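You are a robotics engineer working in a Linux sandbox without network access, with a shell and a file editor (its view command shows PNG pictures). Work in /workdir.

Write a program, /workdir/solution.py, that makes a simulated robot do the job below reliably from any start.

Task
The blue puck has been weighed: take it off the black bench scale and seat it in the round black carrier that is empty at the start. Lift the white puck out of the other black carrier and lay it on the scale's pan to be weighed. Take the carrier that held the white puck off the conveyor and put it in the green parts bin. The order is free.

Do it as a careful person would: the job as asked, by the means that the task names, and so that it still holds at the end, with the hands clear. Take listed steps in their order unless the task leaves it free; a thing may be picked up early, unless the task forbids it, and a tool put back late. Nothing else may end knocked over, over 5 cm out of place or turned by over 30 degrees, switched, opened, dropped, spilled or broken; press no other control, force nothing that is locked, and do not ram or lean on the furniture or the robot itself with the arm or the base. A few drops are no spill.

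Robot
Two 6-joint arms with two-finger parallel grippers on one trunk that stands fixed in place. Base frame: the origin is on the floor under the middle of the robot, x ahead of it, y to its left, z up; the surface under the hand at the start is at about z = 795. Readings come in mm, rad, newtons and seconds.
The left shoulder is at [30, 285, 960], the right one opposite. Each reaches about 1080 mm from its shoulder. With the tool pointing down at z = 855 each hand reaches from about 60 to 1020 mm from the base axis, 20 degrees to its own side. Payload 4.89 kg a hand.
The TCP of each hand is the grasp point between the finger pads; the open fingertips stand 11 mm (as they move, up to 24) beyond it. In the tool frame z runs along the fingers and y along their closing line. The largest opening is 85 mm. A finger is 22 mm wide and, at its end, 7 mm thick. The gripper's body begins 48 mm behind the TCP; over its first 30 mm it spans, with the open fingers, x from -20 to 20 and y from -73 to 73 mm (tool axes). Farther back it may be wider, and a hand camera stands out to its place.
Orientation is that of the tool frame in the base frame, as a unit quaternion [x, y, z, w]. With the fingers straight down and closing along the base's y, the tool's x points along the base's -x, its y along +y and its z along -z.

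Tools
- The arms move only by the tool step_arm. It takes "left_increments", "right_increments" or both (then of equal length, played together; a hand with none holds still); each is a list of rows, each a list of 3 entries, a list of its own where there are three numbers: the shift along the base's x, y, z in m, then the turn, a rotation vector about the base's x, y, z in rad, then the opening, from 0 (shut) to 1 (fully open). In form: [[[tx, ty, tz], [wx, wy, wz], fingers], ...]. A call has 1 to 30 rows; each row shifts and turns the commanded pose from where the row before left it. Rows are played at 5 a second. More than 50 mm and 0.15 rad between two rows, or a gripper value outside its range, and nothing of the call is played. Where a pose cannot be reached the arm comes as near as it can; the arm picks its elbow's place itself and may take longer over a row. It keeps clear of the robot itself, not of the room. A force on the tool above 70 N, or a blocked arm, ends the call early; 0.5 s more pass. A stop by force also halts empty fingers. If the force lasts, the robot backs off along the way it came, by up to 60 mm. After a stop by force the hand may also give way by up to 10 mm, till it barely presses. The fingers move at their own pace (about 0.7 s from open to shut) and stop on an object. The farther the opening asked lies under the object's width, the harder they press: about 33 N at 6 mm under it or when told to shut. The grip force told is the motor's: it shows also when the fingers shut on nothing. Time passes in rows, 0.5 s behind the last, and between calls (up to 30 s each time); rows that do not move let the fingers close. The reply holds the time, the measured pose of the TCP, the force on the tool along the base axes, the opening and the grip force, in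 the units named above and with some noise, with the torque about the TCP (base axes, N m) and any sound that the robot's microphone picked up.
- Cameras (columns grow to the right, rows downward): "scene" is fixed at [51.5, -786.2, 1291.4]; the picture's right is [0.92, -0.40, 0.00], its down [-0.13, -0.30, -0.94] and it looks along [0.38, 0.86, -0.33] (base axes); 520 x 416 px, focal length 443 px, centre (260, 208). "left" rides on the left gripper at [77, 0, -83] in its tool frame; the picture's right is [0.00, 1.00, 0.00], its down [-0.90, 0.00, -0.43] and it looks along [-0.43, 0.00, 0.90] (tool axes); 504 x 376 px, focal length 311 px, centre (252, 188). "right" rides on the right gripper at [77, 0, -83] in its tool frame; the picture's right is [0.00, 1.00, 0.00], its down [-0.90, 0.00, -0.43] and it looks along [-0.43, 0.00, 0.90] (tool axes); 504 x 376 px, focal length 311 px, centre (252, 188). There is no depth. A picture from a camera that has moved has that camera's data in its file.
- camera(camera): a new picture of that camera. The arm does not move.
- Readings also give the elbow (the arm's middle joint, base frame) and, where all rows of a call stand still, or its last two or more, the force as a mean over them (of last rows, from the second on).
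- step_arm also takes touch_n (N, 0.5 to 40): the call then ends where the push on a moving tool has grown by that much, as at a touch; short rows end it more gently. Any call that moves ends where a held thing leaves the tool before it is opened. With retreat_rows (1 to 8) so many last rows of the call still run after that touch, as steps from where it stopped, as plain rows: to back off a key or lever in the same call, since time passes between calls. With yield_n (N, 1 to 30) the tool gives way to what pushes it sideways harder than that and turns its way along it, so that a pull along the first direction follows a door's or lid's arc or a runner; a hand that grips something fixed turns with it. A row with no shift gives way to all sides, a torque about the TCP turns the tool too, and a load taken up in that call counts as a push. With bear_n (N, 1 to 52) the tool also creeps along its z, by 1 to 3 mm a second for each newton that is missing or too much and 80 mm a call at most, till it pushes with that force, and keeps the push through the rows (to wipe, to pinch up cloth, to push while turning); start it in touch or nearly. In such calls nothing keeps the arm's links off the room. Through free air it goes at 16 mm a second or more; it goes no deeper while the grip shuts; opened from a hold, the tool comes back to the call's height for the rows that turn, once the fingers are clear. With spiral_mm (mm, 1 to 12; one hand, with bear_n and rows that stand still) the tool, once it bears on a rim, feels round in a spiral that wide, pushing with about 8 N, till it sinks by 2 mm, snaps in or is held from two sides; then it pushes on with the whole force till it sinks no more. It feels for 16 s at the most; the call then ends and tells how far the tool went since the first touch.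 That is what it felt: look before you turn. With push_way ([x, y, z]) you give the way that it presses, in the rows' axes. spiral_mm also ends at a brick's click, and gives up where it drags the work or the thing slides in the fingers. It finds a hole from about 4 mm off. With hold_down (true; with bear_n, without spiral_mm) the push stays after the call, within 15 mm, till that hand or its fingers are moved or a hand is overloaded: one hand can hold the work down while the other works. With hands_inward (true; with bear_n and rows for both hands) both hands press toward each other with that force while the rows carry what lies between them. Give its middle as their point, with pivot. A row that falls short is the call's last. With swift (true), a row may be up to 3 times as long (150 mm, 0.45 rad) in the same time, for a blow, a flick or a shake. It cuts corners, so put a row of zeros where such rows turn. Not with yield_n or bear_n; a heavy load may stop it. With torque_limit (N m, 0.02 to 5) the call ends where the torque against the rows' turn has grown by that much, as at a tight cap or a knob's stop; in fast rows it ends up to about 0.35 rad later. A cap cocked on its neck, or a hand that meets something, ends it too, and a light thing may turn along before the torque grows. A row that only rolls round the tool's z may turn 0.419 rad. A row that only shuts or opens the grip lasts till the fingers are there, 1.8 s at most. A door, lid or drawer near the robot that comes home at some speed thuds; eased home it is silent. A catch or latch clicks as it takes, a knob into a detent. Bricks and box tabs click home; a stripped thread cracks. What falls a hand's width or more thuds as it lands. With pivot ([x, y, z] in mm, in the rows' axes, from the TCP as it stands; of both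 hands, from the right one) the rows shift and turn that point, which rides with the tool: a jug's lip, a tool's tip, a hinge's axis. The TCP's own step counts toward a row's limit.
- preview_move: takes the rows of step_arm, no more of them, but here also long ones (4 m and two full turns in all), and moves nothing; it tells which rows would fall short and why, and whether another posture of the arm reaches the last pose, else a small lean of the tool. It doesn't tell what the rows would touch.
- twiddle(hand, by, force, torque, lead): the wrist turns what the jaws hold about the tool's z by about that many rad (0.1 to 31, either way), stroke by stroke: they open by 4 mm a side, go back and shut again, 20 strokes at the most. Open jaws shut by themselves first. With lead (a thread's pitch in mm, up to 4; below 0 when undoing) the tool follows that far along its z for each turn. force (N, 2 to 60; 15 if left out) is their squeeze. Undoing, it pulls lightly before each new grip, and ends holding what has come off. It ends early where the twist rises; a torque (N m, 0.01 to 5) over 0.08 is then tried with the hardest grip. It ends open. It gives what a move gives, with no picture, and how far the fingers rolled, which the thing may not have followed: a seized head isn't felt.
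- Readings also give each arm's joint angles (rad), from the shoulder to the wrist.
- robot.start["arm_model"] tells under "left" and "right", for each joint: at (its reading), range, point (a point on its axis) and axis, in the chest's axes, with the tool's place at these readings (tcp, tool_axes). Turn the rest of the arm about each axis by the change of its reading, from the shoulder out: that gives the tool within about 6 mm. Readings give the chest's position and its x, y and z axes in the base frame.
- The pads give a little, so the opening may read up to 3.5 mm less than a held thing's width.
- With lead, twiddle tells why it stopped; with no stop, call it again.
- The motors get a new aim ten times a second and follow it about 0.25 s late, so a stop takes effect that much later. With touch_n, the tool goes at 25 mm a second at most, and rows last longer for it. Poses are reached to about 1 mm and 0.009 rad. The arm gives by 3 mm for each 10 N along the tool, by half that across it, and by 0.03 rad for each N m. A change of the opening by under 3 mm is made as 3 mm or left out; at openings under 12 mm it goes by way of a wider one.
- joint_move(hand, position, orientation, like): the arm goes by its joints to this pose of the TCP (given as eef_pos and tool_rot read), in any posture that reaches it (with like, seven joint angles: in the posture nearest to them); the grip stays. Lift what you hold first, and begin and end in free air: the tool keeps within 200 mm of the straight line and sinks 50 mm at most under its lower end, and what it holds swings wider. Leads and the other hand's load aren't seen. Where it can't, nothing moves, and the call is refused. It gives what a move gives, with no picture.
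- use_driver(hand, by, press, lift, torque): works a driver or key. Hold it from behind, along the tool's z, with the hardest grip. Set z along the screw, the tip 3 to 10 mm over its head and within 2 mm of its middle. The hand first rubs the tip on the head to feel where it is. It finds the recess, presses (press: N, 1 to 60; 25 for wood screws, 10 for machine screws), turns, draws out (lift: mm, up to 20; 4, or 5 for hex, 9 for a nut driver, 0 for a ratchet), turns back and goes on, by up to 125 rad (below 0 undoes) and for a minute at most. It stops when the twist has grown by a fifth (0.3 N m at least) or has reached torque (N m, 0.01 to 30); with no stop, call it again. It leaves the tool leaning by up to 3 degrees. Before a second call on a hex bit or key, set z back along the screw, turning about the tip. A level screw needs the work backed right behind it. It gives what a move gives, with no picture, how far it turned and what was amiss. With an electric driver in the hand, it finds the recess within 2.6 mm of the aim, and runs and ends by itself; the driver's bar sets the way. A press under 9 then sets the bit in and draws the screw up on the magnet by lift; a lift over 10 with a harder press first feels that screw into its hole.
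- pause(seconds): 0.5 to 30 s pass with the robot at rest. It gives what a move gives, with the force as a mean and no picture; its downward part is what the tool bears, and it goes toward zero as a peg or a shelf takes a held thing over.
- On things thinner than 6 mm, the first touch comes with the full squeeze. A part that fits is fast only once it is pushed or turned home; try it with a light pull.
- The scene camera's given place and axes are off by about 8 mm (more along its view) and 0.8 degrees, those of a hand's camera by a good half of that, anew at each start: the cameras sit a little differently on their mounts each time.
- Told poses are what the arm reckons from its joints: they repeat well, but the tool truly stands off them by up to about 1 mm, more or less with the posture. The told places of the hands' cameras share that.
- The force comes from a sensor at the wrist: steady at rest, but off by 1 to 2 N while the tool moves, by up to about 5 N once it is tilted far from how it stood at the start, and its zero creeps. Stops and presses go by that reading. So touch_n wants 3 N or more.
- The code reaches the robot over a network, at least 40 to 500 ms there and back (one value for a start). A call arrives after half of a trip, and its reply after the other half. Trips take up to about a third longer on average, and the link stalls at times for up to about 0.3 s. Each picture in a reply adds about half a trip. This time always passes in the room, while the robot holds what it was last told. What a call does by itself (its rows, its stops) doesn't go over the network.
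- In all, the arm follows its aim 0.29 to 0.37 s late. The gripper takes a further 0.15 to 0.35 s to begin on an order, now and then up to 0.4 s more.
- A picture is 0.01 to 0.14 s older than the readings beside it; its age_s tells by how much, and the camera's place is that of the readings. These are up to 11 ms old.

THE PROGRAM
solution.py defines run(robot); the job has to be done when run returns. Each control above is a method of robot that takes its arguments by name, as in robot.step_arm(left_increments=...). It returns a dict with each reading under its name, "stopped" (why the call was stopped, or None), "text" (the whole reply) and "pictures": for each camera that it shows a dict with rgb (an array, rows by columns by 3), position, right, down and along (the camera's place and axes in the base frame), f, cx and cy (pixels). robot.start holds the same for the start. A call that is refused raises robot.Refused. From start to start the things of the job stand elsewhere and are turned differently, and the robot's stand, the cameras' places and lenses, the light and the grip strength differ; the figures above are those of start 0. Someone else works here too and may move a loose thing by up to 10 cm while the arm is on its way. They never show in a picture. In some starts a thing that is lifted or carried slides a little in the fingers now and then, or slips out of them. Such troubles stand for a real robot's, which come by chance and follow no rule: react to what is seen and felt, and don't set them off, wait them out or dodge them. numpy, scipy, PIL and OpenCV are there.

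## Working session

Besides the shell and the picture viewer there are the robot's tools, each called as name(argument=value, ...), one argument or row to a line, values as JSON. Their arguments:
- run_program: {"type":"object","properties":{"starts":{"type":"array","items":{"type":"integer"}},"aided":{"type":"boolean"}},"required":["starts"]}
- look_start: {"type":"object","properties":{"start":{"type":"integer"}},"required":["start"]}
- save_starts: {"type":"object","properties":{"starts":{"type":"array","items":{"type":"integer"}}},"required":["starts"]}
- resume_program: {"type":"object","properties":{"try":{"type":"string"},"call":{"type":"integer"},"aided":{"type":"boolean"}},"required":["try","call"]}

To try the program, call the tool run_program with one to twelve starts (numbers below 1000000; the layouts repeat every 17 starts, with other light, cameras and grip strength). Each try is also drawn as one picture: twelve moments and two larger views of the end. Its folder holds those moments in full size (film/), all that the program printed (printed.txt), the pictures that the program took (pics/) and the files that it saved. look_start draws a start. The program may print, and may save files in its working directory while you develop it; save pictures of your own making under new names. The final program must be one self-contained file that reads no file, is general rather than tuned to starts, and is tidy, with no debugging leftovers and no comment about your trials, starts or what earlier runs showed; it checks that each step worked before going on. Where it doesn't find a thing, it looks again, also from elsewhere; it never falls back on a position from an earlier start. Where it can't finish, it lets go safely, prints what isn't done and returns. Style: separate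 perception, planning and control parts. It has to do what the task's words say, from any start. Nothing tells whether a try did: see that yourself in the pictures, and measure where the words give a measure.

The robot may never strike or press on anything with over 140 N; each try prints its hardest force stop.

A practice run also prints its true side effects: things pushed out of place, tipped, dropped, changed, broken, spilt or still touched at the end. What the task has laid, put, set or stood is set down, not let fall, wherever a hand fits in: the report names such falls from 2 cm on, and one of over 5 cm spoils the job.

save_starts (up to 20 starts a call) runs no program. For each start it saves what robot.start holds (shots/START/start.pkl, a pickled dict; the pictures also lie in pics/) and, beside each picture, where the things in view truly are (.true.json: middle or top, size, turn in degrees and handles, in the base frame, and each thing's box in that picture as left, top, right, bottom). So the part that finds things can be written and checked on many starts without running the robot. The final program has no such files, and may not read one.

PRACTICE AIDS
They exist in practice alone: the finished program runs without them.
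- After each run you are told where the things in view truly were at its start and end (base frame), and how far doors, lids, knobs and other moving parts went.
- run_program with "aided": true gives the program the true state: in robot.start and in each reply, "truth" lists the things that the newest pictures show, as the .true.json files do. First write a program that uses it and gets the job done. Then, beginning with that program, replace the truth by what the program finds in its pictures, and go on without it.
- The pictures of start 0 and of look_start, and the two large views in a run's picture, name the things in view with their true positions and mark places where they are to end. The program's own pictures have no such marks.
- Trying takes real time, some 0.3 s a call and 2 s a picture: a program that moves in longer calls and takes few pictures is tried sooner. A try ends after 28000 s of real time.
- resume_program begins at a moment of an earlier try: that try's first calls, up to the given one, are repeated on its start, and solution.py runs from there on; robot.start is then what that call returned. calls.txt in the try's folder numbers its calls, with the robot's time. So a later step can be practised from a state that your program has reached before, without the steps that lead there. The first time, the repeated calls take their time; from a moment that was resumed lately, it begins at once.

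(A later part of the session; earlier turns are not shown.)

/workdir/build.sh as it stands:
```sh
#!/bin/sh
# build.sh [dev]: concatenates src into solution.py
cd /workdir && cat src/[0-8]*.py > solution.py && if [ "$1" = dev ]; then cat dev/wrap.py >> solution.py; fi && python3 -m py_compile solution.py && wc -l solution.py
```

```bash
cd /workdir; cat src/3_planning.py
```

```text
# ======================================================================================
# Planning
# ======================================================================================

HOVER = 34.0             # height over a grasp or a setting place from which the last look is taken
ROUTE_MARGIN, END_MARGIN = 20.0, 5.0
FINGERTIP_RISE = 6.5     # fingertips end this far above a puck's foot, clear of a carrier's rim
PINCH_OPENING, PINCH_RADIUS, RIM_WIDTH = 25.0, 44.0, 12.0
SHORTEST_DRAG, LONGEST_DRAG, TOPPLING_DRAG = 20.0, 90.0, 50.0
OVERTURN_LENGTH = 130.0  # how far on a carrier comes to lie when it is turned over
YAWS = np.radians(np.arange(-135, 136, 15))
LEANS = np.radians([0, 12, 22, 32, 42, -15, -30, -45])
OUTLINE_SPACING = BIN_WALL - 2.5
WRIST_OUTLINE = np.vstack([box_edges(*link, OUTLINE_SPACING) for link in WRIST_LINKS])
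SHOULDER_OUTLINE = box_edges(*SHOULDER, OUTLINE_SPACING)


def tool_axes(yaw, lean=0.0):
    """Fingers down and closing level; they lean toward the heading yaw, the camera is behind."""
    return turn(UP * yaw) @ turn([0, -lean, 0]) @ np.diag([-1.0, 1.0, -1.0])


def tool_yaw(pose):
    return float(np.arctan2(-pose.axes[0, 1], pose.axes[1, 1]))


def sweep(start, goal, step=np.inf, turn_step=np.inf, least_count=1):
    """Poses along the straight way to the goal; the wrist does not turn through its far side."""
    yaws = tool_yaw(start), tool_yaw(goal)
    first, last = (turn(-UP * yaw) @ pose.axes for yaw, pose in zip(yaws, (start, goal)))
    tipping, shift = turn_vector(last @ first.T), goal.origin - start.origin
    angle = np.hypot(yaws[1] - yaws[0], np.linalg.norm(tipping))
    count = int(np.ceil(max(np.linalg.norm(shift) / step, angle / turn_step, least_count)))
    return [Pose(start.origin + share * shift,
                 turn(UP * np.interp(share, (0, 1), yaws)) @ turn(share * tipping) @ first)
            for share in np.arange(1, count + 1) / count]


def lift_off(pose):
    return [pose.shifted((HOVER + 10) * UP)]


@lru_cache(maxsize=None)
def hand_points(opening):
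    """Points that outline the hand, in the tool frame; all but the pads are made a little larger."""
    half, tip = opening / 2, fingertip_reach(opening)
    knuckle = max(66, half + 35)
    boxes = [((-22, 22), (-knuckle, knuckle), (-85, -45)),       # knuckles
             ((-40, 40), (-40, 40), (-142, -78)),                # body
             ((-50, 50), (-50, 50), (-200, -138)),               # wrist
             ((40, 97), (-17, 17), (-116, -78)),                 # camera
             ((-59, -35), (-24, 24), (-122, -79))]               # connector
    finger = [(PAD_HALF_WIDTH, PAD_THICKNESS, (tip - 15, tip)),
              (12, 15, (tip - 35, tip - 13)),
              (18, 32, (-45, tip - 37))]
    boxes += [((-x, x), (side * half, side * (half + thickness)), zs)
              for side in (-1, 1) for x, thickness, zs in finger]
    return np.vstack([box_edges(*box, OUTLINE_SPACING) for box in boxes])


def body_points(opening, load=None):
    """The hand's points together with those of the disc that it holds."""
    hand = hand_points(round(opening))
    return hand if load is None else np.vstack([hand, load.corners])


def arm_frame(pose, side):
    """The frame on the floor that turns with the arm about its upright axis; x points out of its plane."""
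    foot = np.array([ARM_AXIS[0], side * ARM_AXIS[1], 0.0])
    reach = (pose.advanced(-WRIST_BACK).origin - foot)[:2]
    yaw = bearing(reach) + side * np.arccos(max(-1, -WRIST_INSET / np.linalg.norm(reach)))
    return Pose(foot, turn(UP * yaw))


def wrist_points(pose, side):
    """Points that outline the links between hand and forearm, which hang low when the hand leans."""
    outward = arm_frame(pose, side).axes[:, 0]
    backward = side * unit(np.cross(outward, pose.axes[:, 2]))
    axes = np.column_stack([backward, outward, np.cross(backward, outward)])
    return Pose(pose.advanced(-WRIST_BACK).origin, axes).to_outer(WRIST_OUTLINE)


def link_points(pose, side):
    """The wrist's points and those of the shoulder, which may swing in over the table."""
    return np.vstack([wrist_points(pose, side), arm_frame(pose, side).to_outer(SHOULDER_OUTLINE)])


def clearances(poses, body, obstacles):
    """For each pose and obstacle, the least distance between the body and the obstacle."""
    points = np.array([pose.to_outer(body) for pose in poses])
    return np.column_stack([obstacle.distance(points).min(axis=1) for obstacle in obstacles])


def rank_poses(options, body, obstacles):
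    """Of (pose, cost) options, the poses that touch nothing; cheap and roomy ones first."""
    if not options:
        return []
    poses, costs = zip(*options)
    gaps = clearances(poses, body, obstacles)
    costs = np.array(costs) + np.sum(np.clip(1 - gaps / 12, 0, None) ** 2, axis=1) * 4
    return [poses[i] for i in np.argsort(costs, kind="stable") if gaps[i].min() > -1.0]


class Terrain:
    """A floor plan of how high the obstacles stand, as they are and widened by the route margins."""
    CELL, CORNER, SIZE = 2.5, np.array([-400.0, -1200.0]), 960

    def __init__(self, obstacles):
        plan = np.zeros((self.SIZE, self.SIZE), np.float32)
        for corners in sorted((thing.corners for thing in obstacles), key=lambda points: points[:, 2].max()):
            cv2.fillConvexPoly(plan, cv2.convexHull(self.cells(corners)), corners[:, 2].max())
        sizes = [2 * round(margin / self.CELL) + 1 for margin in (0, END_MARGIN, ROUTE_MARGIN)]
        self.plans = np.array([cv2.dilate(plan, cv2.getStructuringElement(cv2.MORPH_ELLIPSE, (size, size)))
                               for size in sizes])

    def cells(self, points):
        return np.round((points[..., :2] - self.CORNER) / self.CELL).astype(np.int32)

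    def height(self, points, plan=0):
        cells = np.clip(self.cells(points), 0, self.SIZE - 1)
        return self.plans[plan, cells[..., 1], cells[..., 0]]

    def covers(self, points):
        return bool(np.any(self.height(points) > points[:, 2] + 1))

    def safe_heights(self, places, poses, outline):
        """For rows of places, the lowest heights at which an arm passes, outlined as at the poses.

        Close to the first and the last pose it may pass nearer to things, since it has to be there.
        """
        from_ends = [np.linalg.norm((places - poses[i].origin)[..., :2], axis=-1) for i in (0, -1)]
        plans = np.where(np.minimum(*from_ends) < 30, 1, 2)
        heights = np.empty(plans.shape)
        for i, pose in enumerate(poses):
            offsets = outline(pose) - pose.origin
            ground = self.height(places[..., i, None, :2] + offsets[:, :2], plans[..., i, None])
            heights[..., i] = np.max(ground - offsets[:, 2], axis=-1)
        return heights + ROUTE_MARGIN


def plan_route(start, goal, outline, terrain):
    """Waypoints for an empty hand that rise no higher than the things on the way demand."""
    poses = [start, *sweep(start, goal, 15, 0.15)]
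    z = terrain.safe_heights(np.array([pose.origin for pose in poses]), poses, outline).max()
    z = max(z, min(start.origin[2], goal.origin[2]))
    return [pose.at_height(z) for pose in (start, goal) if pose.origin[2] < z] + [goal]


def plan_carries(start, goal, outline, load, terrain, loose_things, pitfalls):
    """A few routes for a held disc, with one bend and as low as may be; the safest first.

    A route is the safer the less far the disc would fall from it, above all near other things,
    and the less of it leads over pitfalls.
    """
    leg, steps = 20, np.arange(-210, 211, 30)
    poses = [start, *sweep(start, goal, least_count=2 * leg)]
    bends = poses[leg].origin + np.vstack([np.zeros(3), box_corners(steps, steps, [0])])
    places = np.hstack([np.linspace(start.origin, bends, leg, endpoint=False, axis=1),
                        np.linspace(bends, goal.origin, leg + 1, axis=1)])
    rises = np.ceil((terrain.safe_heights(places, poses, outline) - goal.origin[2] - 3) / 6) * 6
    rises[:, -1] = np.maximum(rises[:, -1], 0)
    rises[:, 0] = np.maximum(rises[:, 0], min(start.origin[2] - goal.origin[2], 0))
    rises = np.minimum(np.maximum.accumulate(rises, 1), np.maximum.accumulate(rises[:, ::-1], 1)[:, ::-1])
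    routes = np.repeat(places, 2, axis=1)
    routes[:, 1:-1, 2] = goal.origin[2] + np.repeat(np.maximum(rises[:, :-1], rises[:, 1:]), 2, axis=1)

    centres = routes + np.repeat([pose.axes @ load.centre for pose in poses], 2, axis=0)
    centres = (centres[:, :-1] + centres[:, 1:]) / 2
    feet = centres * [1, 1, 0] + UP * TABLE_Z
    falls = centres[..., 2] - load.kind.height / 2 - terrain.height(centres)
    gaps = np.min([thing.distance(feet) for thing in loose_things], axis=0)
    risks = 25 + falls + 10 * np.clip(1 - gaps / 60, 0, 1) * np.maximum(falls - 30, 0)
    risks += 1000 * np.sum([pitfall.distance(feet) < load.kind.radius for pitfall in pitfalls], axis=0)
    costs = np.sum(risks * np.linalg.norm(np.diff(routes, axis=1), axis=-1), axis=1)

    def corners(route):
        at_step = abs(np.diff(route[:, 2])) > 0.5
        return [Pose(route[i], poses[i // 2].axes) for i in range(1, len(route) - 1)
                if at_step[i - 1] or at_step[i] or i == 2 * leg] + [goal]

    return [corners(route) for route in routes[[*np.argsort(costs)[:2], 0]]]


def way_off_belt(room, start, load):
    """For a puck held over the belt, waypoints across the conveyor's leg, where it cannot roll in under."""
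    held = load.carried_by(start)
    if load.kind is CARRIER or not (room.is_over_belt(held) and is_on_conveyor(held)):
        return []
    return [start.shifted(place - held.foot) for place in room.conveyor.to_outer(OVER_THE_LEG)]


def look_pose(target, distance, mount, axes):
    """The tool pose that shows the target in the upper part of the picture, clear of the fingers."""
    return Pose(target - axes @ mount.to_outer(distance * unit(np.array([0, -0.19, 1]))), axes)


def look_poses(target, distance, mount, open_side):
    """(pose, cost) options for looking at the target from above, slanting from its open side if any."""
    turns = product(np.radians([0, 45, -45, 90, -90, 135, -135]), np.radians([0, 12, 25, -15]))
    poses = [look_pose(target, distance, mount, tool_axes(*angles)) for angles in turns]
    return [(pose, order - 100 * unit((pose @ mount).origin - target) @ open_side)
            for order, pose in enumerate(poses)]


def side_poses(target, side, mount):
    """Poses that show the target from the left (side 1) or the right (-1), out of the other arm's way."""
    return [look_pose(target, distance, mount, tool_axes(-side * yaw, lean))
            for distance, yaw, lean in product((600, 520), (1.57, 1.1), (0.5, 0.35))]


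def puck_grasps(puck):
    """(pose, cost) options for taking a puck across its diameter.

    One that stands on its rim is taken at a slant, so that the opposite slant lays it flat.
    """
    ways = product([puck.normal], YAWS, LEANS)
    if puck.stands:
        ways = [(face, bearing(-face), -np.pi / 4) for face in (puck.normal, -puck.normal)]
    options = []
    for face, yaw, lean in ways:
        frame = Pose(puck.centre - face * puck.kind.height / 2, turn_between(UP, face))
        axes = tool_axes(yaw, lean)
        tip = heading(yaw) * 5 * np.tan(lean) + UP * (FINGERTIP_RISE + 10 * abs(np.sin(lean)))
        tcp = tip - axes[:, 2] * fingertip_reach(2 * puck.kind.radius)
        options.append((frame @ Pose(tcp, axes), abs(yaw) + 0.8 * abs(lean)))
    return options


def rim_pinches(carrier):
    """(pose, cost) options for taking a carrier by its rim, one fingertip on the recess floor."""
    frame = Pose(carrier.top - carrier.normal * RECESS_DEPTH, turn_between(UP, carrier.normal))
    options = []
    for yaw, lean, side in () if carrier.stands else product(YAWS, LEANS, (1, -1)):
        axes = tool_axes(yaw, lean)
        tip = side * PINCH_RADIUS * axes[:, 1] + 9 * (UP * abs(np.sin(lean)) - heading(yaw) * np.sin(lean))
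        tcp = tip - axes[:, 2] * fingertip_reach(PINCH_OPENING)
        options.append((frame @ Pose(tcp, axes), 0.2 * abs(yaw) + 0.5 * side * axes[0, 1] + 5 * abs(lean)))
    return options


@dataclass(frozen=True)
class Grip:
    """A way of holding a disc."""
    grasps: Callable         # where the fingers may come down
    opening: float           # of the fingers before and after the hold
    width: float             # of the part between them
    probe: float = 0.0       # how much deeper they feel for the floor under them


ACROSS = Grip(puck_grasps, FULL_OPENING, 2 * BLUE_PUCK.radius)
BY_RIM = Grip(rim_pinches, PINCH_OPENING, RIM_WIDTH, probe=4.0)
GRIPS = {BLUE: ACROSS, WHITE: ACROSS, SPARE: BY_RIM}


def free_grasps(room, name, disc):
    """The grasps for which there is room, with the named thing lying as this disc; the best first."""
    grip = GRIPS[name]
    options = [(pose, cost + room.overhang(pose.origin) / 10) for pose, cost in grip.grasps(disc)]
    return rank_poses(options, body_points(grip.opening), room.obstacles(without=[name]))


def setting_pose(load, foot, yaw, tipping=(0.0, 0.0)):
    """The tool pose at which the held disc rests over foot, level but for the tipping."""
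    axes = turn(UP * yaw) @ turn([*tipping, 0]) @ turn_between(tool_axes(0) @ load.normal, UP) @ tool_axes(0)
    held = load.carried_by(Pose(np.zeros(3), axes))
    return Pose(foot - [held.centre[0], held.centre[1], held.lowest], axes)


def level_settings(load, foot, present_yaw):
    """(pose, cost) options for setting the held disc down level."""
    return [(setting_pose(load, foot, yaw), abs(yaw - present_yaw) + 0.5 * abs(yaw))
            for yaw in (present_yaw, *YAWS)]


def bin_settings(load, bin_frame, present_yaw):
    """(pose, cost) options in the bin; tipping the far edge down lifts the camera over the wall."""
    yaws = (bin_frame.yaw + np.arange(4) * np.pi / 2 + np.pi) % (2 * np.pi) - np.pi
    ahead, leftward = unit((tool_axes(0) @ load.centre)[:2])
    options = []
    for yaw, along, pitch, roll in product(yaws[abs(yaws) < YAWS[-1] + 0.1], (-30, -15, 0, 15, 30),
                                           np.radians([9, 13, 17]), np.radians([0, 4, 8])):
        foot = bin_frame.to_outer([along, 0, BIN_FLOOR]) + (4 + 4 * ahead) * heading(yaw)
        pose = setting_pose(load, foot, yaw, (-leftward * pitch, ahead * pitch + roll))
        options.append((pose, 0.1 * abs(yaw - present_yaw) + 0.1 * abs(yaw) + 3 * pitch + 4 * roll))
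    return options


def room_around(places, obstacles):
    """How far places on the table, which is the first obstacle, lie from what is beside or over them."""
    return np.min([obstacle.distance(places + UP * height)
                   for obstacle, height in product(obstacles[1:], (10, 120))], axis=0)


def table_settings(load, present, places, obstacles):
    """(pose, cost) options for putting the held disc aside at one of these places on the table."""
    room = room_around(places, obstacles)
    return [(setting_pose(load, foot, 0.0), flat_distance(foot, present.origin) / 100)
            for foot in places[room > min(load.kind.radius + 25, room.max() - 1)]]


def slides_freely(disc, places, obstacles):
    """For each place on the table, whether the disc gets there in a straight line."""
    room = room_around(np.linspace(disc.foot, places, 20, axis=1), obstacles)
    return np.all(room > np.minimum(room[:, :1] - 1, disc.kind.radius + 2), axis=1) & disc.is_on_table


def ways_out(room, name, plan, bad_places):
    """Ways to slide a disc to where the plan has poses for a hand: first shift, place, and those poses.

    Short ways and those with a wide choice of poses come first; none ends near one of the bad places.
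    """
    disc, places, obstacles = room.things[name], room.table_places(), room.obstacles(without=[name])
    apart = np.linalg.norm(places - disc.foot, axis=1) > SHORTEST_DRAG
    stops = np.vstack([disc.foot, places[apart & (room_around(places, obstacles) > disc.kind.radius + 2)]])
    spans = np.linalg.norm(stops[:, None] - stops, axis=-1)
    linked = spans < 1.5 * PLACE_SPACING
    linked[0] = slides_freely(disc, stops, obstacles)
    lengths, previous = dijkstra(spans * linked, indices=0, return_predecessors=True)

    def first_shift(stop):
        if previous[stop] > 0:
            return first_shift(previous[stop])
        return unit(stops[stop] - disc.foot) * min(spans[0, stop], LONGEST_DRAG)

    ends = ((stop, poses) for stop in np.argsort(lengths) if previous[stop] >= 0
            and np.linalg.norm(stops[stop] - bad_places, axis=1).min() > SHORTEST_DRAG
            and (poses := plan(room, name, disc.laid_on(stops[stop]))))
    while batch := list(islice(ends, 16)):
        for stop, poses in sorted(batch, key=lambda end: lengths[end[0]] - 60 * np.log(len(end[1]))):
            yield first_shift(stop), stops[stop], poses


def ways_down(disc, obstacles):
    """The shifts of a standing disc's crest that topple it; first the one to its roomier side."""
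    shifts = np.outer([1, -1], TOPPLING_DRAG * heading(bearing(disc.normal)))
    return shifts[np.argsort(-room_around(disc.foot + shifts, obstacles))]


def dragging(shift, touch):
    return sweep(touch, touch.shifted(shift), 20)


def free_drags(shift, room, name, disc):
    """Poses in which the shut fingertips rest on a disc and have room to drag it by shift; the best first.

    On the crest of a standing disc they are kept upright, so as not to shove it.
    """
    obstacles = room.obstacles(without=[name])
    top, span, to_corner, lean_cost = disc.top, disc.kind.radius, PAD_HALF_WIDTH, 1
    if disc.stands:
        top, span, to_corner, lean_cost = max(disc.circle(span, 0), key=lambda point: point[2]), 18.0, 0.0, 10
    options = []
    for yaw, lean, share in product(YAWS, LEANS, (0.3, 0.5, 0.7)):
        axes = tool_axes(yaw, lean)
        tcp = top + share * span * unit(shift) - axes @ [to_corner * np.sign(lean), 0, fingertip_reach(0)]
        options.append((Pose(tcp, axes), abs(yaw) + lean_cost * abs(lean) + share))
    return [touch for touch in rank_poses(options, body_points(0), obstacles)
            if clearances(dragging(shift, touch), body_points(0), obstacles).min() > -1]


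def overturning_touches(carrier, places, obstacles):
    """(pose, cost) options for turning over a carrier that lies upside down, toward one of the places.

    It is wider than the open jaws: one fingertip lies against its wall, the other rests on its top.
    """
    options, slant = [], 0.08
    for yaw, side in product(YAWS, (1, -1)) if carrier.tilt < 0.05 else ():
        way = side * heading(yaw + np.pi / 2)
        landing = carrier.foot + OVERTURN_LENGTH * way[None]
        if np.linalg.norm(places - landing, axis=1).min() < 25 and slides_freely(carrier, landing, obstacles):
            wall = carrier.top - (CARRIER.radius + 0.5) * way - slant * FULL_OPENING * UP
            for lean in LEANS[:3]:
                axes = turn(slant * np.cross(way, UP)) @ tool_axes(yaw, lean)
                corner = fingertip(-side, FULL_OPENING) + [PAD_HALF_WIDTH * np.sign(lean), 0, 0]
                options.append((Pose(wall - axes @ corner, axes), abs(yaw) + 5 * lean))
    return options


class Overturn:
    """The way of the hand that turns a carrier over its far edge, from one of those touches.

    The hand first rolls up with the carrier. Then the closing fingers stand it steep enough for
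    its foot not to slide, and the fingertip on its wall draws it over the top.
    """
    ROLL, LAST_TILT, LAST_OPENING = np.radians(60), np.radians(100), 23.0

    def __init__(self, touch):
        side = -np.sign(touch.axes[2, 1])
        self.way = heading(bearing(-side * touch.axes[:, 1]))
        across, tip = np.cross(UP, self.way), touch.to_outer(fingertip(side, FULL_OPENING))
        foot = np.array([*tip[:2], TABLE_Z]) + 2 * CARRIER.radius * self.way

        def pose_at(tilt, opening):
            axes = turn(min(tilt, self.ROLL) * across) @ touch.axes
            return Pose(foot + turn(tilt * across) @ (tip - foot) - axes @ fingertip(side, opening), axes)

        self.rolling = [pose_at(tilt, FULL_OPENING) for tilt in np.linspace(0, self.ROLL, 19)]
        self.openings = np.geomspace(FULL_OPENING, self.LAST_OPENING, 23)
        self.closing = list(map(pose_at, np.linspace(self.ROLL, self.LAST_TILT, 23), self.openings))
        self.end = self.closing[-1].shifted(TOPPLING_DRAG * self.way)

    @property
    def waypoints(self):
        return [*self.rolling[3::3], *self.closing[11::11], self.end, self.end.advanced(-HOVER)]

    def is_clear(self, obstacles):
        stages = (self.waypoints[:7], FULL_OPENING), (self.waypoints[7:], self.LAST_OPENING + 12)
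        return all(clearances(poses, body_points(opening), obstacles).min() > -1 for poses, opening in stages)


def free_overturns(room, name, carrier):
    """The touches from which there is room to turn it over, with the named thing lying as this carrier."""
    obstacles = room.obstacles(without=[name])
    options = overturning_touches(carrier, room.table_places(), obstacles)
    return [touch for touch in rank_poses(options, body_points(FULL_OPENING), obstacles)
            if Overturn(touch).is_clear(obstacles)]
```

```bash
cd /workdir; cat src/4_control.py; cat src/2_room.py
```

```text
# ======================================================================================
# Control
# ======================================================================================

FREE_STEP, CARRY_STEP, DRAG_STEP, FEEL_STEP = 45.0, 30.0, 7.0, 3.0      # mm a row
TOUCH_FORCE, LIGHT_FORCE, PIN_FORCE = 4.0, 11.0, 42.0                    # N


class Setback(Exception):
    """Something did not go as planned; the step may be tried again."""


class Blocked(Setback):
    """The fingers met something before they got down to the grasp."""


class Slipped(Setback):
    """The held thing has left the fingers."""


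def rows_along(poses, openings):
    """The rows from each pose to the next, with the opening or openings to be asked at the poses."""
    openings = np.broadcast_to(openings, len(poses)) / FULL_OPENING
    return [[((b.origin - a.origin) / 1000).tolist(), turn_vector(b.axes @ a.axes.T).tolist(), float(opening)]
            for a, b, opening in zip(poses, poses[1:], openings[1:])]


class Arm:
    """One arm, with its gripper and camera. load is the held disc, in the tool frame."""

    def __init__(self, robot, name):
        self.robot, self.name = robot, name
        self.side = 1 if name == "left" else -1
        self.load, self.load_name, self.load_width, self.grip = None, None, 0.0, None
        self.opening_asked = FULL_OPENING
        self.take_readings(robot.start)
        picture = robot.start["pictures"][name]
        self.mount = self.told_mount = self.pose.inverse() @ camera_pose(picture)
        self.calibration_views = [View(picture, self.pose, self.told_mount, self.opening)]

    def take_readings(self, reply):
        """Note pose and opening, and check that the load is still held; returns why the call stopped."""
        self.pose = Pose(np.array(reply[f"{self.name}_eef_pos"], float),
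                         Rotation.from_quat(reply[f"{self.name}_tool_rot"]).as_matrix())
        self.opening = float(reply[f"{self.name}_opening"])
        stopped = reply["stopped"] or ""
        if self.load is not None and ("left the tool" in stopped or self.opening < self.load_width - 5):
            raise Slipped(f"the {self.load_name} slipped out of the fingers")
        return stopped

    def body(self):
        return body_points(self.opening, self.load)

    def outline(self, pose):
        """Points of the hand, its load and the wrist in the base frame, were the tool at this pose."""
        return np.vstack([pose.to_outer(self.body()), wrist_points(pose, self.side)])

    def rows(self, waypoints, step, turn_step):
        """Rows that lead through the waypoints, each at most step long and turning by turn_step."""
        poses = [self.pose]
        for waypoint in waypoints:
            poses += sweep(poses[-1], waypoint, step, turn_step)
        return rows_along(poses, self.opening_asked)

    def reaches(self, waypoints):
        try:
            reply = self.robot.preview_move(**{f"{self.name}_increments": self.rows(waypoints, 150, 0.6)})
        except self.robot.Refused:
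            return False
        return "every row is in reach" in reply["text"]

    def play(self, rows, **options):
        """Play rows and return why they were stopped, if they were."""
        for first in range(0, len(rows), 30):
            try:
                reply = self.robot.step_arm(**{f"{self.name}_increments": rows[first:first + 30]}, **options)
            except self.robot.Refused as refusal:
                raise Setback(f"a move was refused: {refusal}") from refusal
            stopped = self.take_readings(reply)
            if stopped:
                break
        return stopped

    def move(self, *waypoints, step=None):
        step = step or (FREE_STEP if self.load is None else CARRY_STEP)
        stopped = self.play(self.rows(waypoints, step, 0.12))
        if stopped or np.linalg.norm(self.pose.origin - waypoints[-1].origin) > 15:
            raise Setback(f"the {self.name} hand did not arrive: {stopped or 'out of reach'}")

    def feel(self, goal, step=FEEL_STEP):
        """Move slowly toward the goal until something is touched; returns whether it was."""
        return bool(self.play(self.rows([goal], step, 0.05), touch_n=TOUCH_FORCE))

    def bear_down(self, rows, force):
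        """Play rows while the tool keeps pressing down."""
        self.play(rows, bear_n=force, push_way=(-UP).tolist())

    def set_opening(self, opening):
        self.opening_asked = min(opening, FULL_OPENING)
        self.play(self.rows([self.pose], FREE_STEP, 0.12))

    def take(self, name, disc, grip, grasp):
        """Come down to the grasp, shut the fingers, and check that they hold what they should."""
        self.move(grasp.advanced(-HOVER))
        self.feel(grasp.advanced(grip.probe))
        if grasp.to_inner(self.pose.origin)[2] < -2.5:
            raise Blocked(f"the fingers met something on their way down to the {name}")
        if grip.probe:
            self.move(self.pose.shifted(0.5 * UP))
        self.set_opening(0.0)
        if abs(self.opening - grip.width) > 4.5:
            raise Setback(f"the fingers missed the {name}")
        held = disc.carried_by(self.pose.inverse())
        self.load, self.load_name = replace(held, normal=-np.sign(held.normal[2]) * held.normal), name
        self.load_width, self.grip = self.opening, grip

    def rest_on(self, touch):
        """Bring the fingertips down on what lies at this pose."""
        self.move(touch.advanced(-HOVER))
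        if not self.feel(touch.advanced(9)):
            raise Setback("the fingertips found nothing to rest on")
        if touch.to_inner(self.pose.origin)[2] < -9:
            raise Setback("the fingertips met something on their way down")

    def drag(self, shift):
        """Pin down the disc that the fingertips rest on, draw it along at that height, and lift off."""
        still = rows_along([self.pose] * 9, self.opening_asked)
        self.bear_down(still, PIN_FORCE)
        self.play(self.rows([self.pose.shifted(shift)], DRAG_STEP, 0.05))
        self.bear_down(still, TOUCH_FORCE)
        self.play(self.rows([self.pose.advanced(-HOVER)], DRAG_STEP, 0.05))

    def topple(self, shift):
        """Draw the crest that the fingertips rest on over by shift, following it down, and lift off."""
        self.bear_down(self.rows([self.pose] * 4 + [self.pose.shifted(shift)], DRAG_STEP, 0.05), LIGHT_FORCE)
        self.play(self.rows([self.pose.advanced(-HOVER)], DRAG_STEP, 0.05))

    def overturn(self, turning):
        """Turn over the carrier that the fingers rest on; pinned down, it bears their squeeze."""
        start, rolled, squeeze = turning.rolling[0], turning.rolling[-1], FULL_OPENING - 5
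        rolling = (rows_along([start] * 6, FULL_OPENING)
                   + rows_along([start] * 6 + turning.rolling, squeeze))
        closing = (rows_along([rolled] * 6, squeeze)
                   + rows_along(turning.closing, np.minimum(turning.openings, squeeze)))
        for rows, force, end in (rolling, PIN_FORCE, rolled), (closing, LIGHT_FORCE, turning.closing[-1]):
            self.bear_down(rows, force)
            self.opening_asked = min(self.opening + 4, FULL_OPENING)
            if self.pose.origin[2] < end.origin[2] - 12:
                raise Setback("the carrier did not rise with the fingers")
        self.topple(TOPPLING_DRAG * turning.way)

    def let_go(self, opening):
        """Open the fingers; returns the disc that they held, in the base frame."""
        disc, self.load = self.load.carried_by(self.pose), None
        self.set_opening(opening)
        return disc

    def look(self):
        """A new view, taken at rest. The first ones calibrate the camera; a held disc is measured anew."""
        self.take_readings(self.robot.pause(seconds=0.5))
        picture = self.robot.camera(camera=self.name)["pictures"][self.name]
        if len(self.calibration_views) < 3 and self.opening > FULL_OPENING - 1:
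            views = self.calibration_views
            views.append(View(picture, self.pose, self.told_mount, self.opening))
            self.mount = calibrate_mount(views[-1], np.mean([view.brightness for view in views], axis=0))
        view = View(picture, self.pose, self.mount, self.opening)
        if self.load is not None:
            held = fit_held(view, self.load.carried_by(self.pose))
            if held is not None:
                self.load = held.carried_by(self.pose.inverse())
            view.hide_disc(self.load.carried_by(self.pose))
        return view


# ---- What is known of the room --------------------------------------------------------

BLUE, WHITE, SEAT, SPARE = "blue puck", "white puck", "carrier on the table", "conveyor's carrier"
SCALE, BIN = "scale", "bin"
KINDS = {BLUE: BLUE_PUCK, WHITE: WHITE_PUCK, SEAT: CARRIER, SPARE: CARRIER}


class Room:
    """Where each thing was last seen: a Disc for pucks and carriers, a frame for scale and bin."""

    def __init__(self):
        self.things = {}
        self.fallen = set()      # names of discs that slipped and have not been set down since
        self.conveyor = None

    def place_of(self, name):
        thing = self.things[name]
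        return thing.top if name in KINDS else thing.origin + UP * (60 if name == BIN else SCALE_HEIGHT)

    def spot(self, view, name):
        """Look for a thing in a picture and note it; returns whether it was found."""
        if name == SCALE:
            found = find_scale(view)
        elif name == BIN:
            found = find_bin(view, self.things.get(BIN))
        else:
            found = self.spot_disc(view, name)
        if found is not None:
            self.things[name] = found
            if name == WHITE and self.conveyor is None:
                self.note_conveyor()
        return found is not None

    def spot_disc(self, view, name):
        """The disc, sought first where it was and then all over the picture; or None."""
        refit = fit_on_table if name == SEAT else fit_lying
        if name in self.things:
            disc = refit(view, self.things[name], slack=9)
            if is_convincing(view, disc, least_shown=0.3) and self.may_be(name, disc):
                return disc
        on_bench, on_belt = (TABLE_Z, TABLE_Z + 25), (BELT_Z, BELT_Z + 12)
        levels = [on_bench, on_belt] if name in (WHITE, SPARE) else [on_bench]
        discs = [disc for level in levels for disc in find_discs(view, KINDS[name], *level)
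                 if self.may_be(name, disc)]
        if not discs and name in self.fallen:
            if name == SPARE:
                return find_leaning(view, self.things[BIN])
            discs = [disc for disc in find_standing(view, KINDS[name]) if self.may_be(name, disc)]
        return refit(view, max(discs, key=lambda disc: disc.support), slack=4) if discs else None

    def may_be(self, name, disc):
        """Whether the named thing could lie where this disc was seen."""
        if name == SPARE and SEAT in self.things:
            if flat_distance(disc.centre, self.things[SEAT].centre) < CARRIER.radius:
                return False
        if self.conveyor is None:
            return name != WHITE or is_on_conveyor(disc)
        if any(Block(self.conveyor, ranges).distance(disc.top) < -5 for ranges in CONVEYOR_PARTS):
            return False
        depth = self.conveyor.to_inner(disc.centre)[0]
        return depth > -140 if is_on_conveyor(disc) else depth < -40

    def note_conveyor(self):
        """The white puck starts at the conveyor's stopping place, in its carrier."""
        x, y, _ = self.things[WHITE].centre
        self.conveyor = on_table(x, y, 0.0)
        self.things[SPARE] = Disc(CARRIER, np.array([x, y, BELT_Z + CARRIER.height / 2]), UP)

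    def note_fall(self, name, disc):
        """Expect a disc that was dropped to lie on what was under it."""
        self.things[name] = disc.laid_on(disc.foot + self.is_over_belt(disc) * (BELT_Z - TABLE_Z) * UP)
        self.fallen.add(name)

    def note_push(self, name, shift):
        """Expect a disc that was slid or tipped over by shift to lie flat on the table."""
        self.things[name] = self.things[name].laid_on(self.things[name].foot + shift)

    def obstacles(self, without=()):
        blocks = [Block(on_table(0, 0, 0), ((-2000, 2000), (-2000, 2000), (-100, 0)))]
        if self.conveyor is not None:
            blocks += [Block(self.conveyor, ranges) for ranges in CONVEYOR_PARTS]
        return blocks + self.loose_things(without)

    def loose_things(self, without=()):
        things = [self.things[name] for name in KINDS if name in self.things and name not in without]
        if BIN in self.things:
            things += [Block(self.things[BIN], slab) for slab in bin_slabs()]
        if SCALE in self.things:
            x, y = SCALE_LENGTH / 2, SCALE_WIDTH / 2
            things.append(Block(self.things[SCALE], ((-x, x), (-y, y), (0, SCALE_HEIGHT))))
        return things

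    def pitfalls(self):
        """The parts of the floor plan where a falling disc would do harm or be hard to get back."""
        return [Block(self.things[SCALE], TARE_BUTTON)] + [Block(self.conveyor, area) for area in PITFALLS]

    def depth_under_conveyor(self, points):
        """How far the points reach in under the conveyor; below zero if they stay short of it."""
        if self.conveyor is None:
            return -np.inf
        depths = self.conveyor.to_inner(points)[:, 0] - FRAME_FRONT
        return np.max(depths, where=points[:, 2] < BELT_Z - 45, initial=-np.inf)

    def open_side(self, name, place):
        """The level direction from which a thing at this place shows best; zero if it does from above."""
        if self.depth_under_conveyor(place[None]) > -20:
            return -heading(0)
        if name in self.fallen:
            inner = self.things[BIN].to_inner(place)[:2]
            gaps = abs(inner) - [BIN_LENGTH / 2, BIN_WIDTH / 2]
            if 0 < gaps.max() < 45:
                return self.things[BIN].axes[:, :2] @ (np.sign(inner) * (gaps == gaps.max()))
        return np.zeros(3)

    def hiding_places(self, name):
        """The spots behind the bin's walls, if the named thing may have fallen there."""
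        x, y = BIN_LENGTH / 2 + 30, BIN_WIDTH / 2 + 30
        spots = [(x, 0, 0), (-x, 0, 0), (0, y, 0), (0, -y, 0)] if name in self.fallen else []
        return [self.things[BIN].to_outer(spot) for spot in spots]

    def is_over_belt(self, disc):
        return self.conveyor is not None and self.conveyor.to_inner(disc.centre)[0] > -110

    def overhang(self, place):
        """How far a place lies out beyond the part of the belt or table that surely bears."""
        x, y, _ = self.conveyor.to_inner(place)
        return max(0.0, BELT_FRONT - x) if place[2] > BELT_Z else max(0.0, TABLE_FRONT - x, y - TABLE_END)

    def table_places(self):
        xs, ys = (np.arange(*span, PLACE_SPACING) for span in TABLE_AREA)
        return self.conveyor.to_outer(box_corners(xs, ys, [0]))

    def pan_middle(self):
        return self.things[SCALE].to_outer([PAN_OFFSET, 0, SCALE_HEIGHT])

    def lies_on_pan(self, puck):
        offset = (puck.centre - self.pan_middle()) @ self.things[SCALE].axes
        return (abs(offset[:2]).max() < PAN_HALF_WIDTH - puck.kind.radius - 8 and puck.tilt < 0.08
                and abs(offset[2] - puck.kind.height / 2) < 6)

    def lies_in_bin(self, disc):
        inner = self.things[BIN].to_inner(disc.centre)
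        return bool(np.all(abs(inner[:2]) < [BIN_LENGTH / 2, BIN_WIDTH / 2]) and inner[2] < BIN_FRONT_HEIGHT)


def is_on_conveyor(disc):
    return disc.lowest > BELT_Z - 45


def is_seated(view, puck, carrier):
    """Whether the puck lies in the carrier's recess; caught on the rim it is off centre and juts up."""
    puck = fit_disc(view, puck, slack=3, tilt_slack=0.05, sunk=RECESS_DEPTH)
    view.hide_disc(puck)
    carrier = fit_on_table(view, carrier, slack=4)
    jut = puck.corners[:, 2].max() - (carrier.top[2] - RECESS_DEPTH + puck.kind.height)
    return carrier.support > 0.6 and flat_distance(puck.centre, carrier.centre) + jut < 4.5
```

```bash
cd /workdir; cp -r src dev/src_v11c; cat dev/ed.py; cat dev/res.sh; cat dev/b_78.txt; cat dev/wrap.py; tail -30 runs/080*/printed.txt
```

```text
def sub(f,a,b):
    f='/workdir/src/'+{0:'0_head',1:'1_perception',2:'2_room',3:'3_planning',4:'4_control',5:'5_job'}[f]+'.py'
    s=open(f).read(); assert s.count(a)==1,(f,a,s.count(a)); open(f,'w').write(s.replace(a,b))
#!/bin/sh
# res.sh Wx Wy < body : dev build whose run resumes with a known conveyor anchor; body uses job, room
cd /workdir; ./build.sh dev >/dev/null
printf '\n\ndef run(robot):\n  try:\n    job = Job(_Proxy(robot).resumed()); room = job.room; room.conveyor = on_table(%s, %s, 0)\n    for a in (job.left, job.right): a.calibration_views = [v for v in a.calibration_views if v.opening > 84]\n' $1 $2 >> solution.py
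sed 's/^/    /' >> solution.py
printf '  except Exception: print(_tb.format_exc()[-900:])\n' >> solution.py
python3 -m py_compile solution.py
room.things[BIN] = on_table(356.3, 313.2, np.radians(136.8)); room.things[SCALE] = on_table(520, -135, 0)
room.things[SEAT] = Disc(CARRIER, np.array([458, -299, 801.5]), UP)
room.things[BLUE] = Disc(BLUE_PUCK, np.array([458, -299, 812.5]), UP)
room.things[WHITE] = Disc(WHITE_PUCK, np.array([538, -138, 822.5]), UP)
room.note_fall(SPARE, Disc(CARRIER, np.array([425, 250, 968.]), UP))
job.parked.add(job.right)
print(job.see_through(job.spare_is_in_bin, job.bin_spare))


# ---- development wrapper ----
import pickle as _pk, time as _tm, traceback as _tb, sys as _sys
_log = open('log.txt', 'w')
def _L(*a): _log.write(' '.join(str(x) for x in a) + '\n'); _log.flush()
_print = print
def print(*a): _print(*a); _L('PRINT', *a)
def _r(x, n=0): return np.round(x, n).tolist() if n else np.round(x).astype(int).tolist()
def _d(t):
    if t is None: return None
    if isinstance(t, Disc): return f'{_r(t.centre,1)} tilt {np.degrees(t.tilt):.0f} sup {t.support:.2f}'
    return f'{_r(t.origin,1)} yaw {np.degrees(t.yaw):.1f}'
class _Proxy:
    def __init__(s, r): s._r = r; s.start = r.start; s.Refused = r.Refused; s.n = 0; s.calls = 0; s.truth = []; s.t = 0
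    def resumed(s):
        s.start = dict(s._r.pause(seconds=0.5)); s.start['pictures'] = {h: s._r.camera(camera=h)['pictures'][h] for h in ('left', 'right')}; return s
    def __getattr__(s, name):
        f = getattr(s._r, name)
        def g(**k):
            s.calls += 1
            try: rep = f(**k)
            except Exception as e: _L(s.calls, name, 'EXC', e); raise
            s.t = rep.get('time', s.t)
            h = 'left' if 'left_increments' in k else 'right'
            if name == 'camera':
                s.truth = rep.get('truth', [])
            elif name == 'preview_move':
                if 'every row is in reach' not in rep['text']: _L(s.calls, 'preview', h, rep['text'][:150].replace('\n', ' '))
            elif name == 'step_arm':
                for h in ('left', 'right'):
                    if h + '_increments' not in k: continue
                    R = Rotation.from_quat(rep[h + '_tool_rot']).as_matrix()
                    _L(s.calls, f't{s.t}', h, len(k[h + '_increments']), {a: b for a, b in k.items() if 'incr' not in a} or '', rep[h + '_eef_pos'], 'yaw', _r(np.degrees(tool_yaw(Pose(0, R)))), 'tip', _r(np.degrees(np.arccos(min(1, -R[2, 2])))), 'F', rep[h + '_wrist_force'], 'o', rep[h + '_opening'], (rep['stopped'] or '')[:80])
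            elif k.get('seconds') != 0.5: _L(s.calls, name, k, (rep.get('stopped') or '')[:80])
            return rep
        return g
_look = Arm.look
def _look2(s):
    v = _look(s); P = s.robot
    _pk.dump(dict(picture=v.picture, tool=(v.tool.origin, v.tool.axes), mount=(s.mount.origin, s.mount.axes), opening=v.opening, truth=P.truth, hand=s.name, hidden=np.packbits(v.hidden)), open(f'v{P.n:03d}.pkl', 'wb'))
    _L(P.calls, 'PIC', P.n, s.name, _r(s.pose.origin, 1), ('held ' + _d(s.load)) if s.load is not None else '', '|', ' '.join(f"{t['name'].replace('puck carrier','K').replace('parts bin','bin').replace('bench scale','S')}{_r(t.get('centre', t.get('top')))}{t.get('tilt') or ''}" for t in P.truth if t['name'] in ('puck', 'puck carrier', 'carrier', 'parts bin', 'bench scale')))
    P.n += 1
    return v
Arm.look = _look2
_spot = Room.spot
def _spot2(s, v, name):
    t = _tm.process_time(); ok = _spot(s, v, name); _L('   spot', name, _d(s.things[name]) if ok else None, f'{_tm.process_time()-t:.1f}s'); return ok
Room.spot = _spot2
_run = run
def run(robot):
    try: _run(_Proxy(robot))
    except Exception: print(_tb.format_exc()[-900:])
    import resource; _L('MAXRSS', resource.getrusage(resource.RUSAGE_SELF).ru_maxrss // 1000, 'cpu', _tm.process_time())
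Setback: the fingers met something on their way down to the conveyor's carrier.
Setback: the carrier did not rise with the fingers.
Setback: the fingers met something on their way down to the conveyor's carrier.
Setback: the carrier did not rise with the fingers.
Setback: the fingers met something on their way down to the conveyor's carrier.
Setback: the carrier did not rise with the fingers.
Setback: the fingers met something on their way down to the conveyor's carrier.
Setback: the carrier did not rise with the fingers.
False
```

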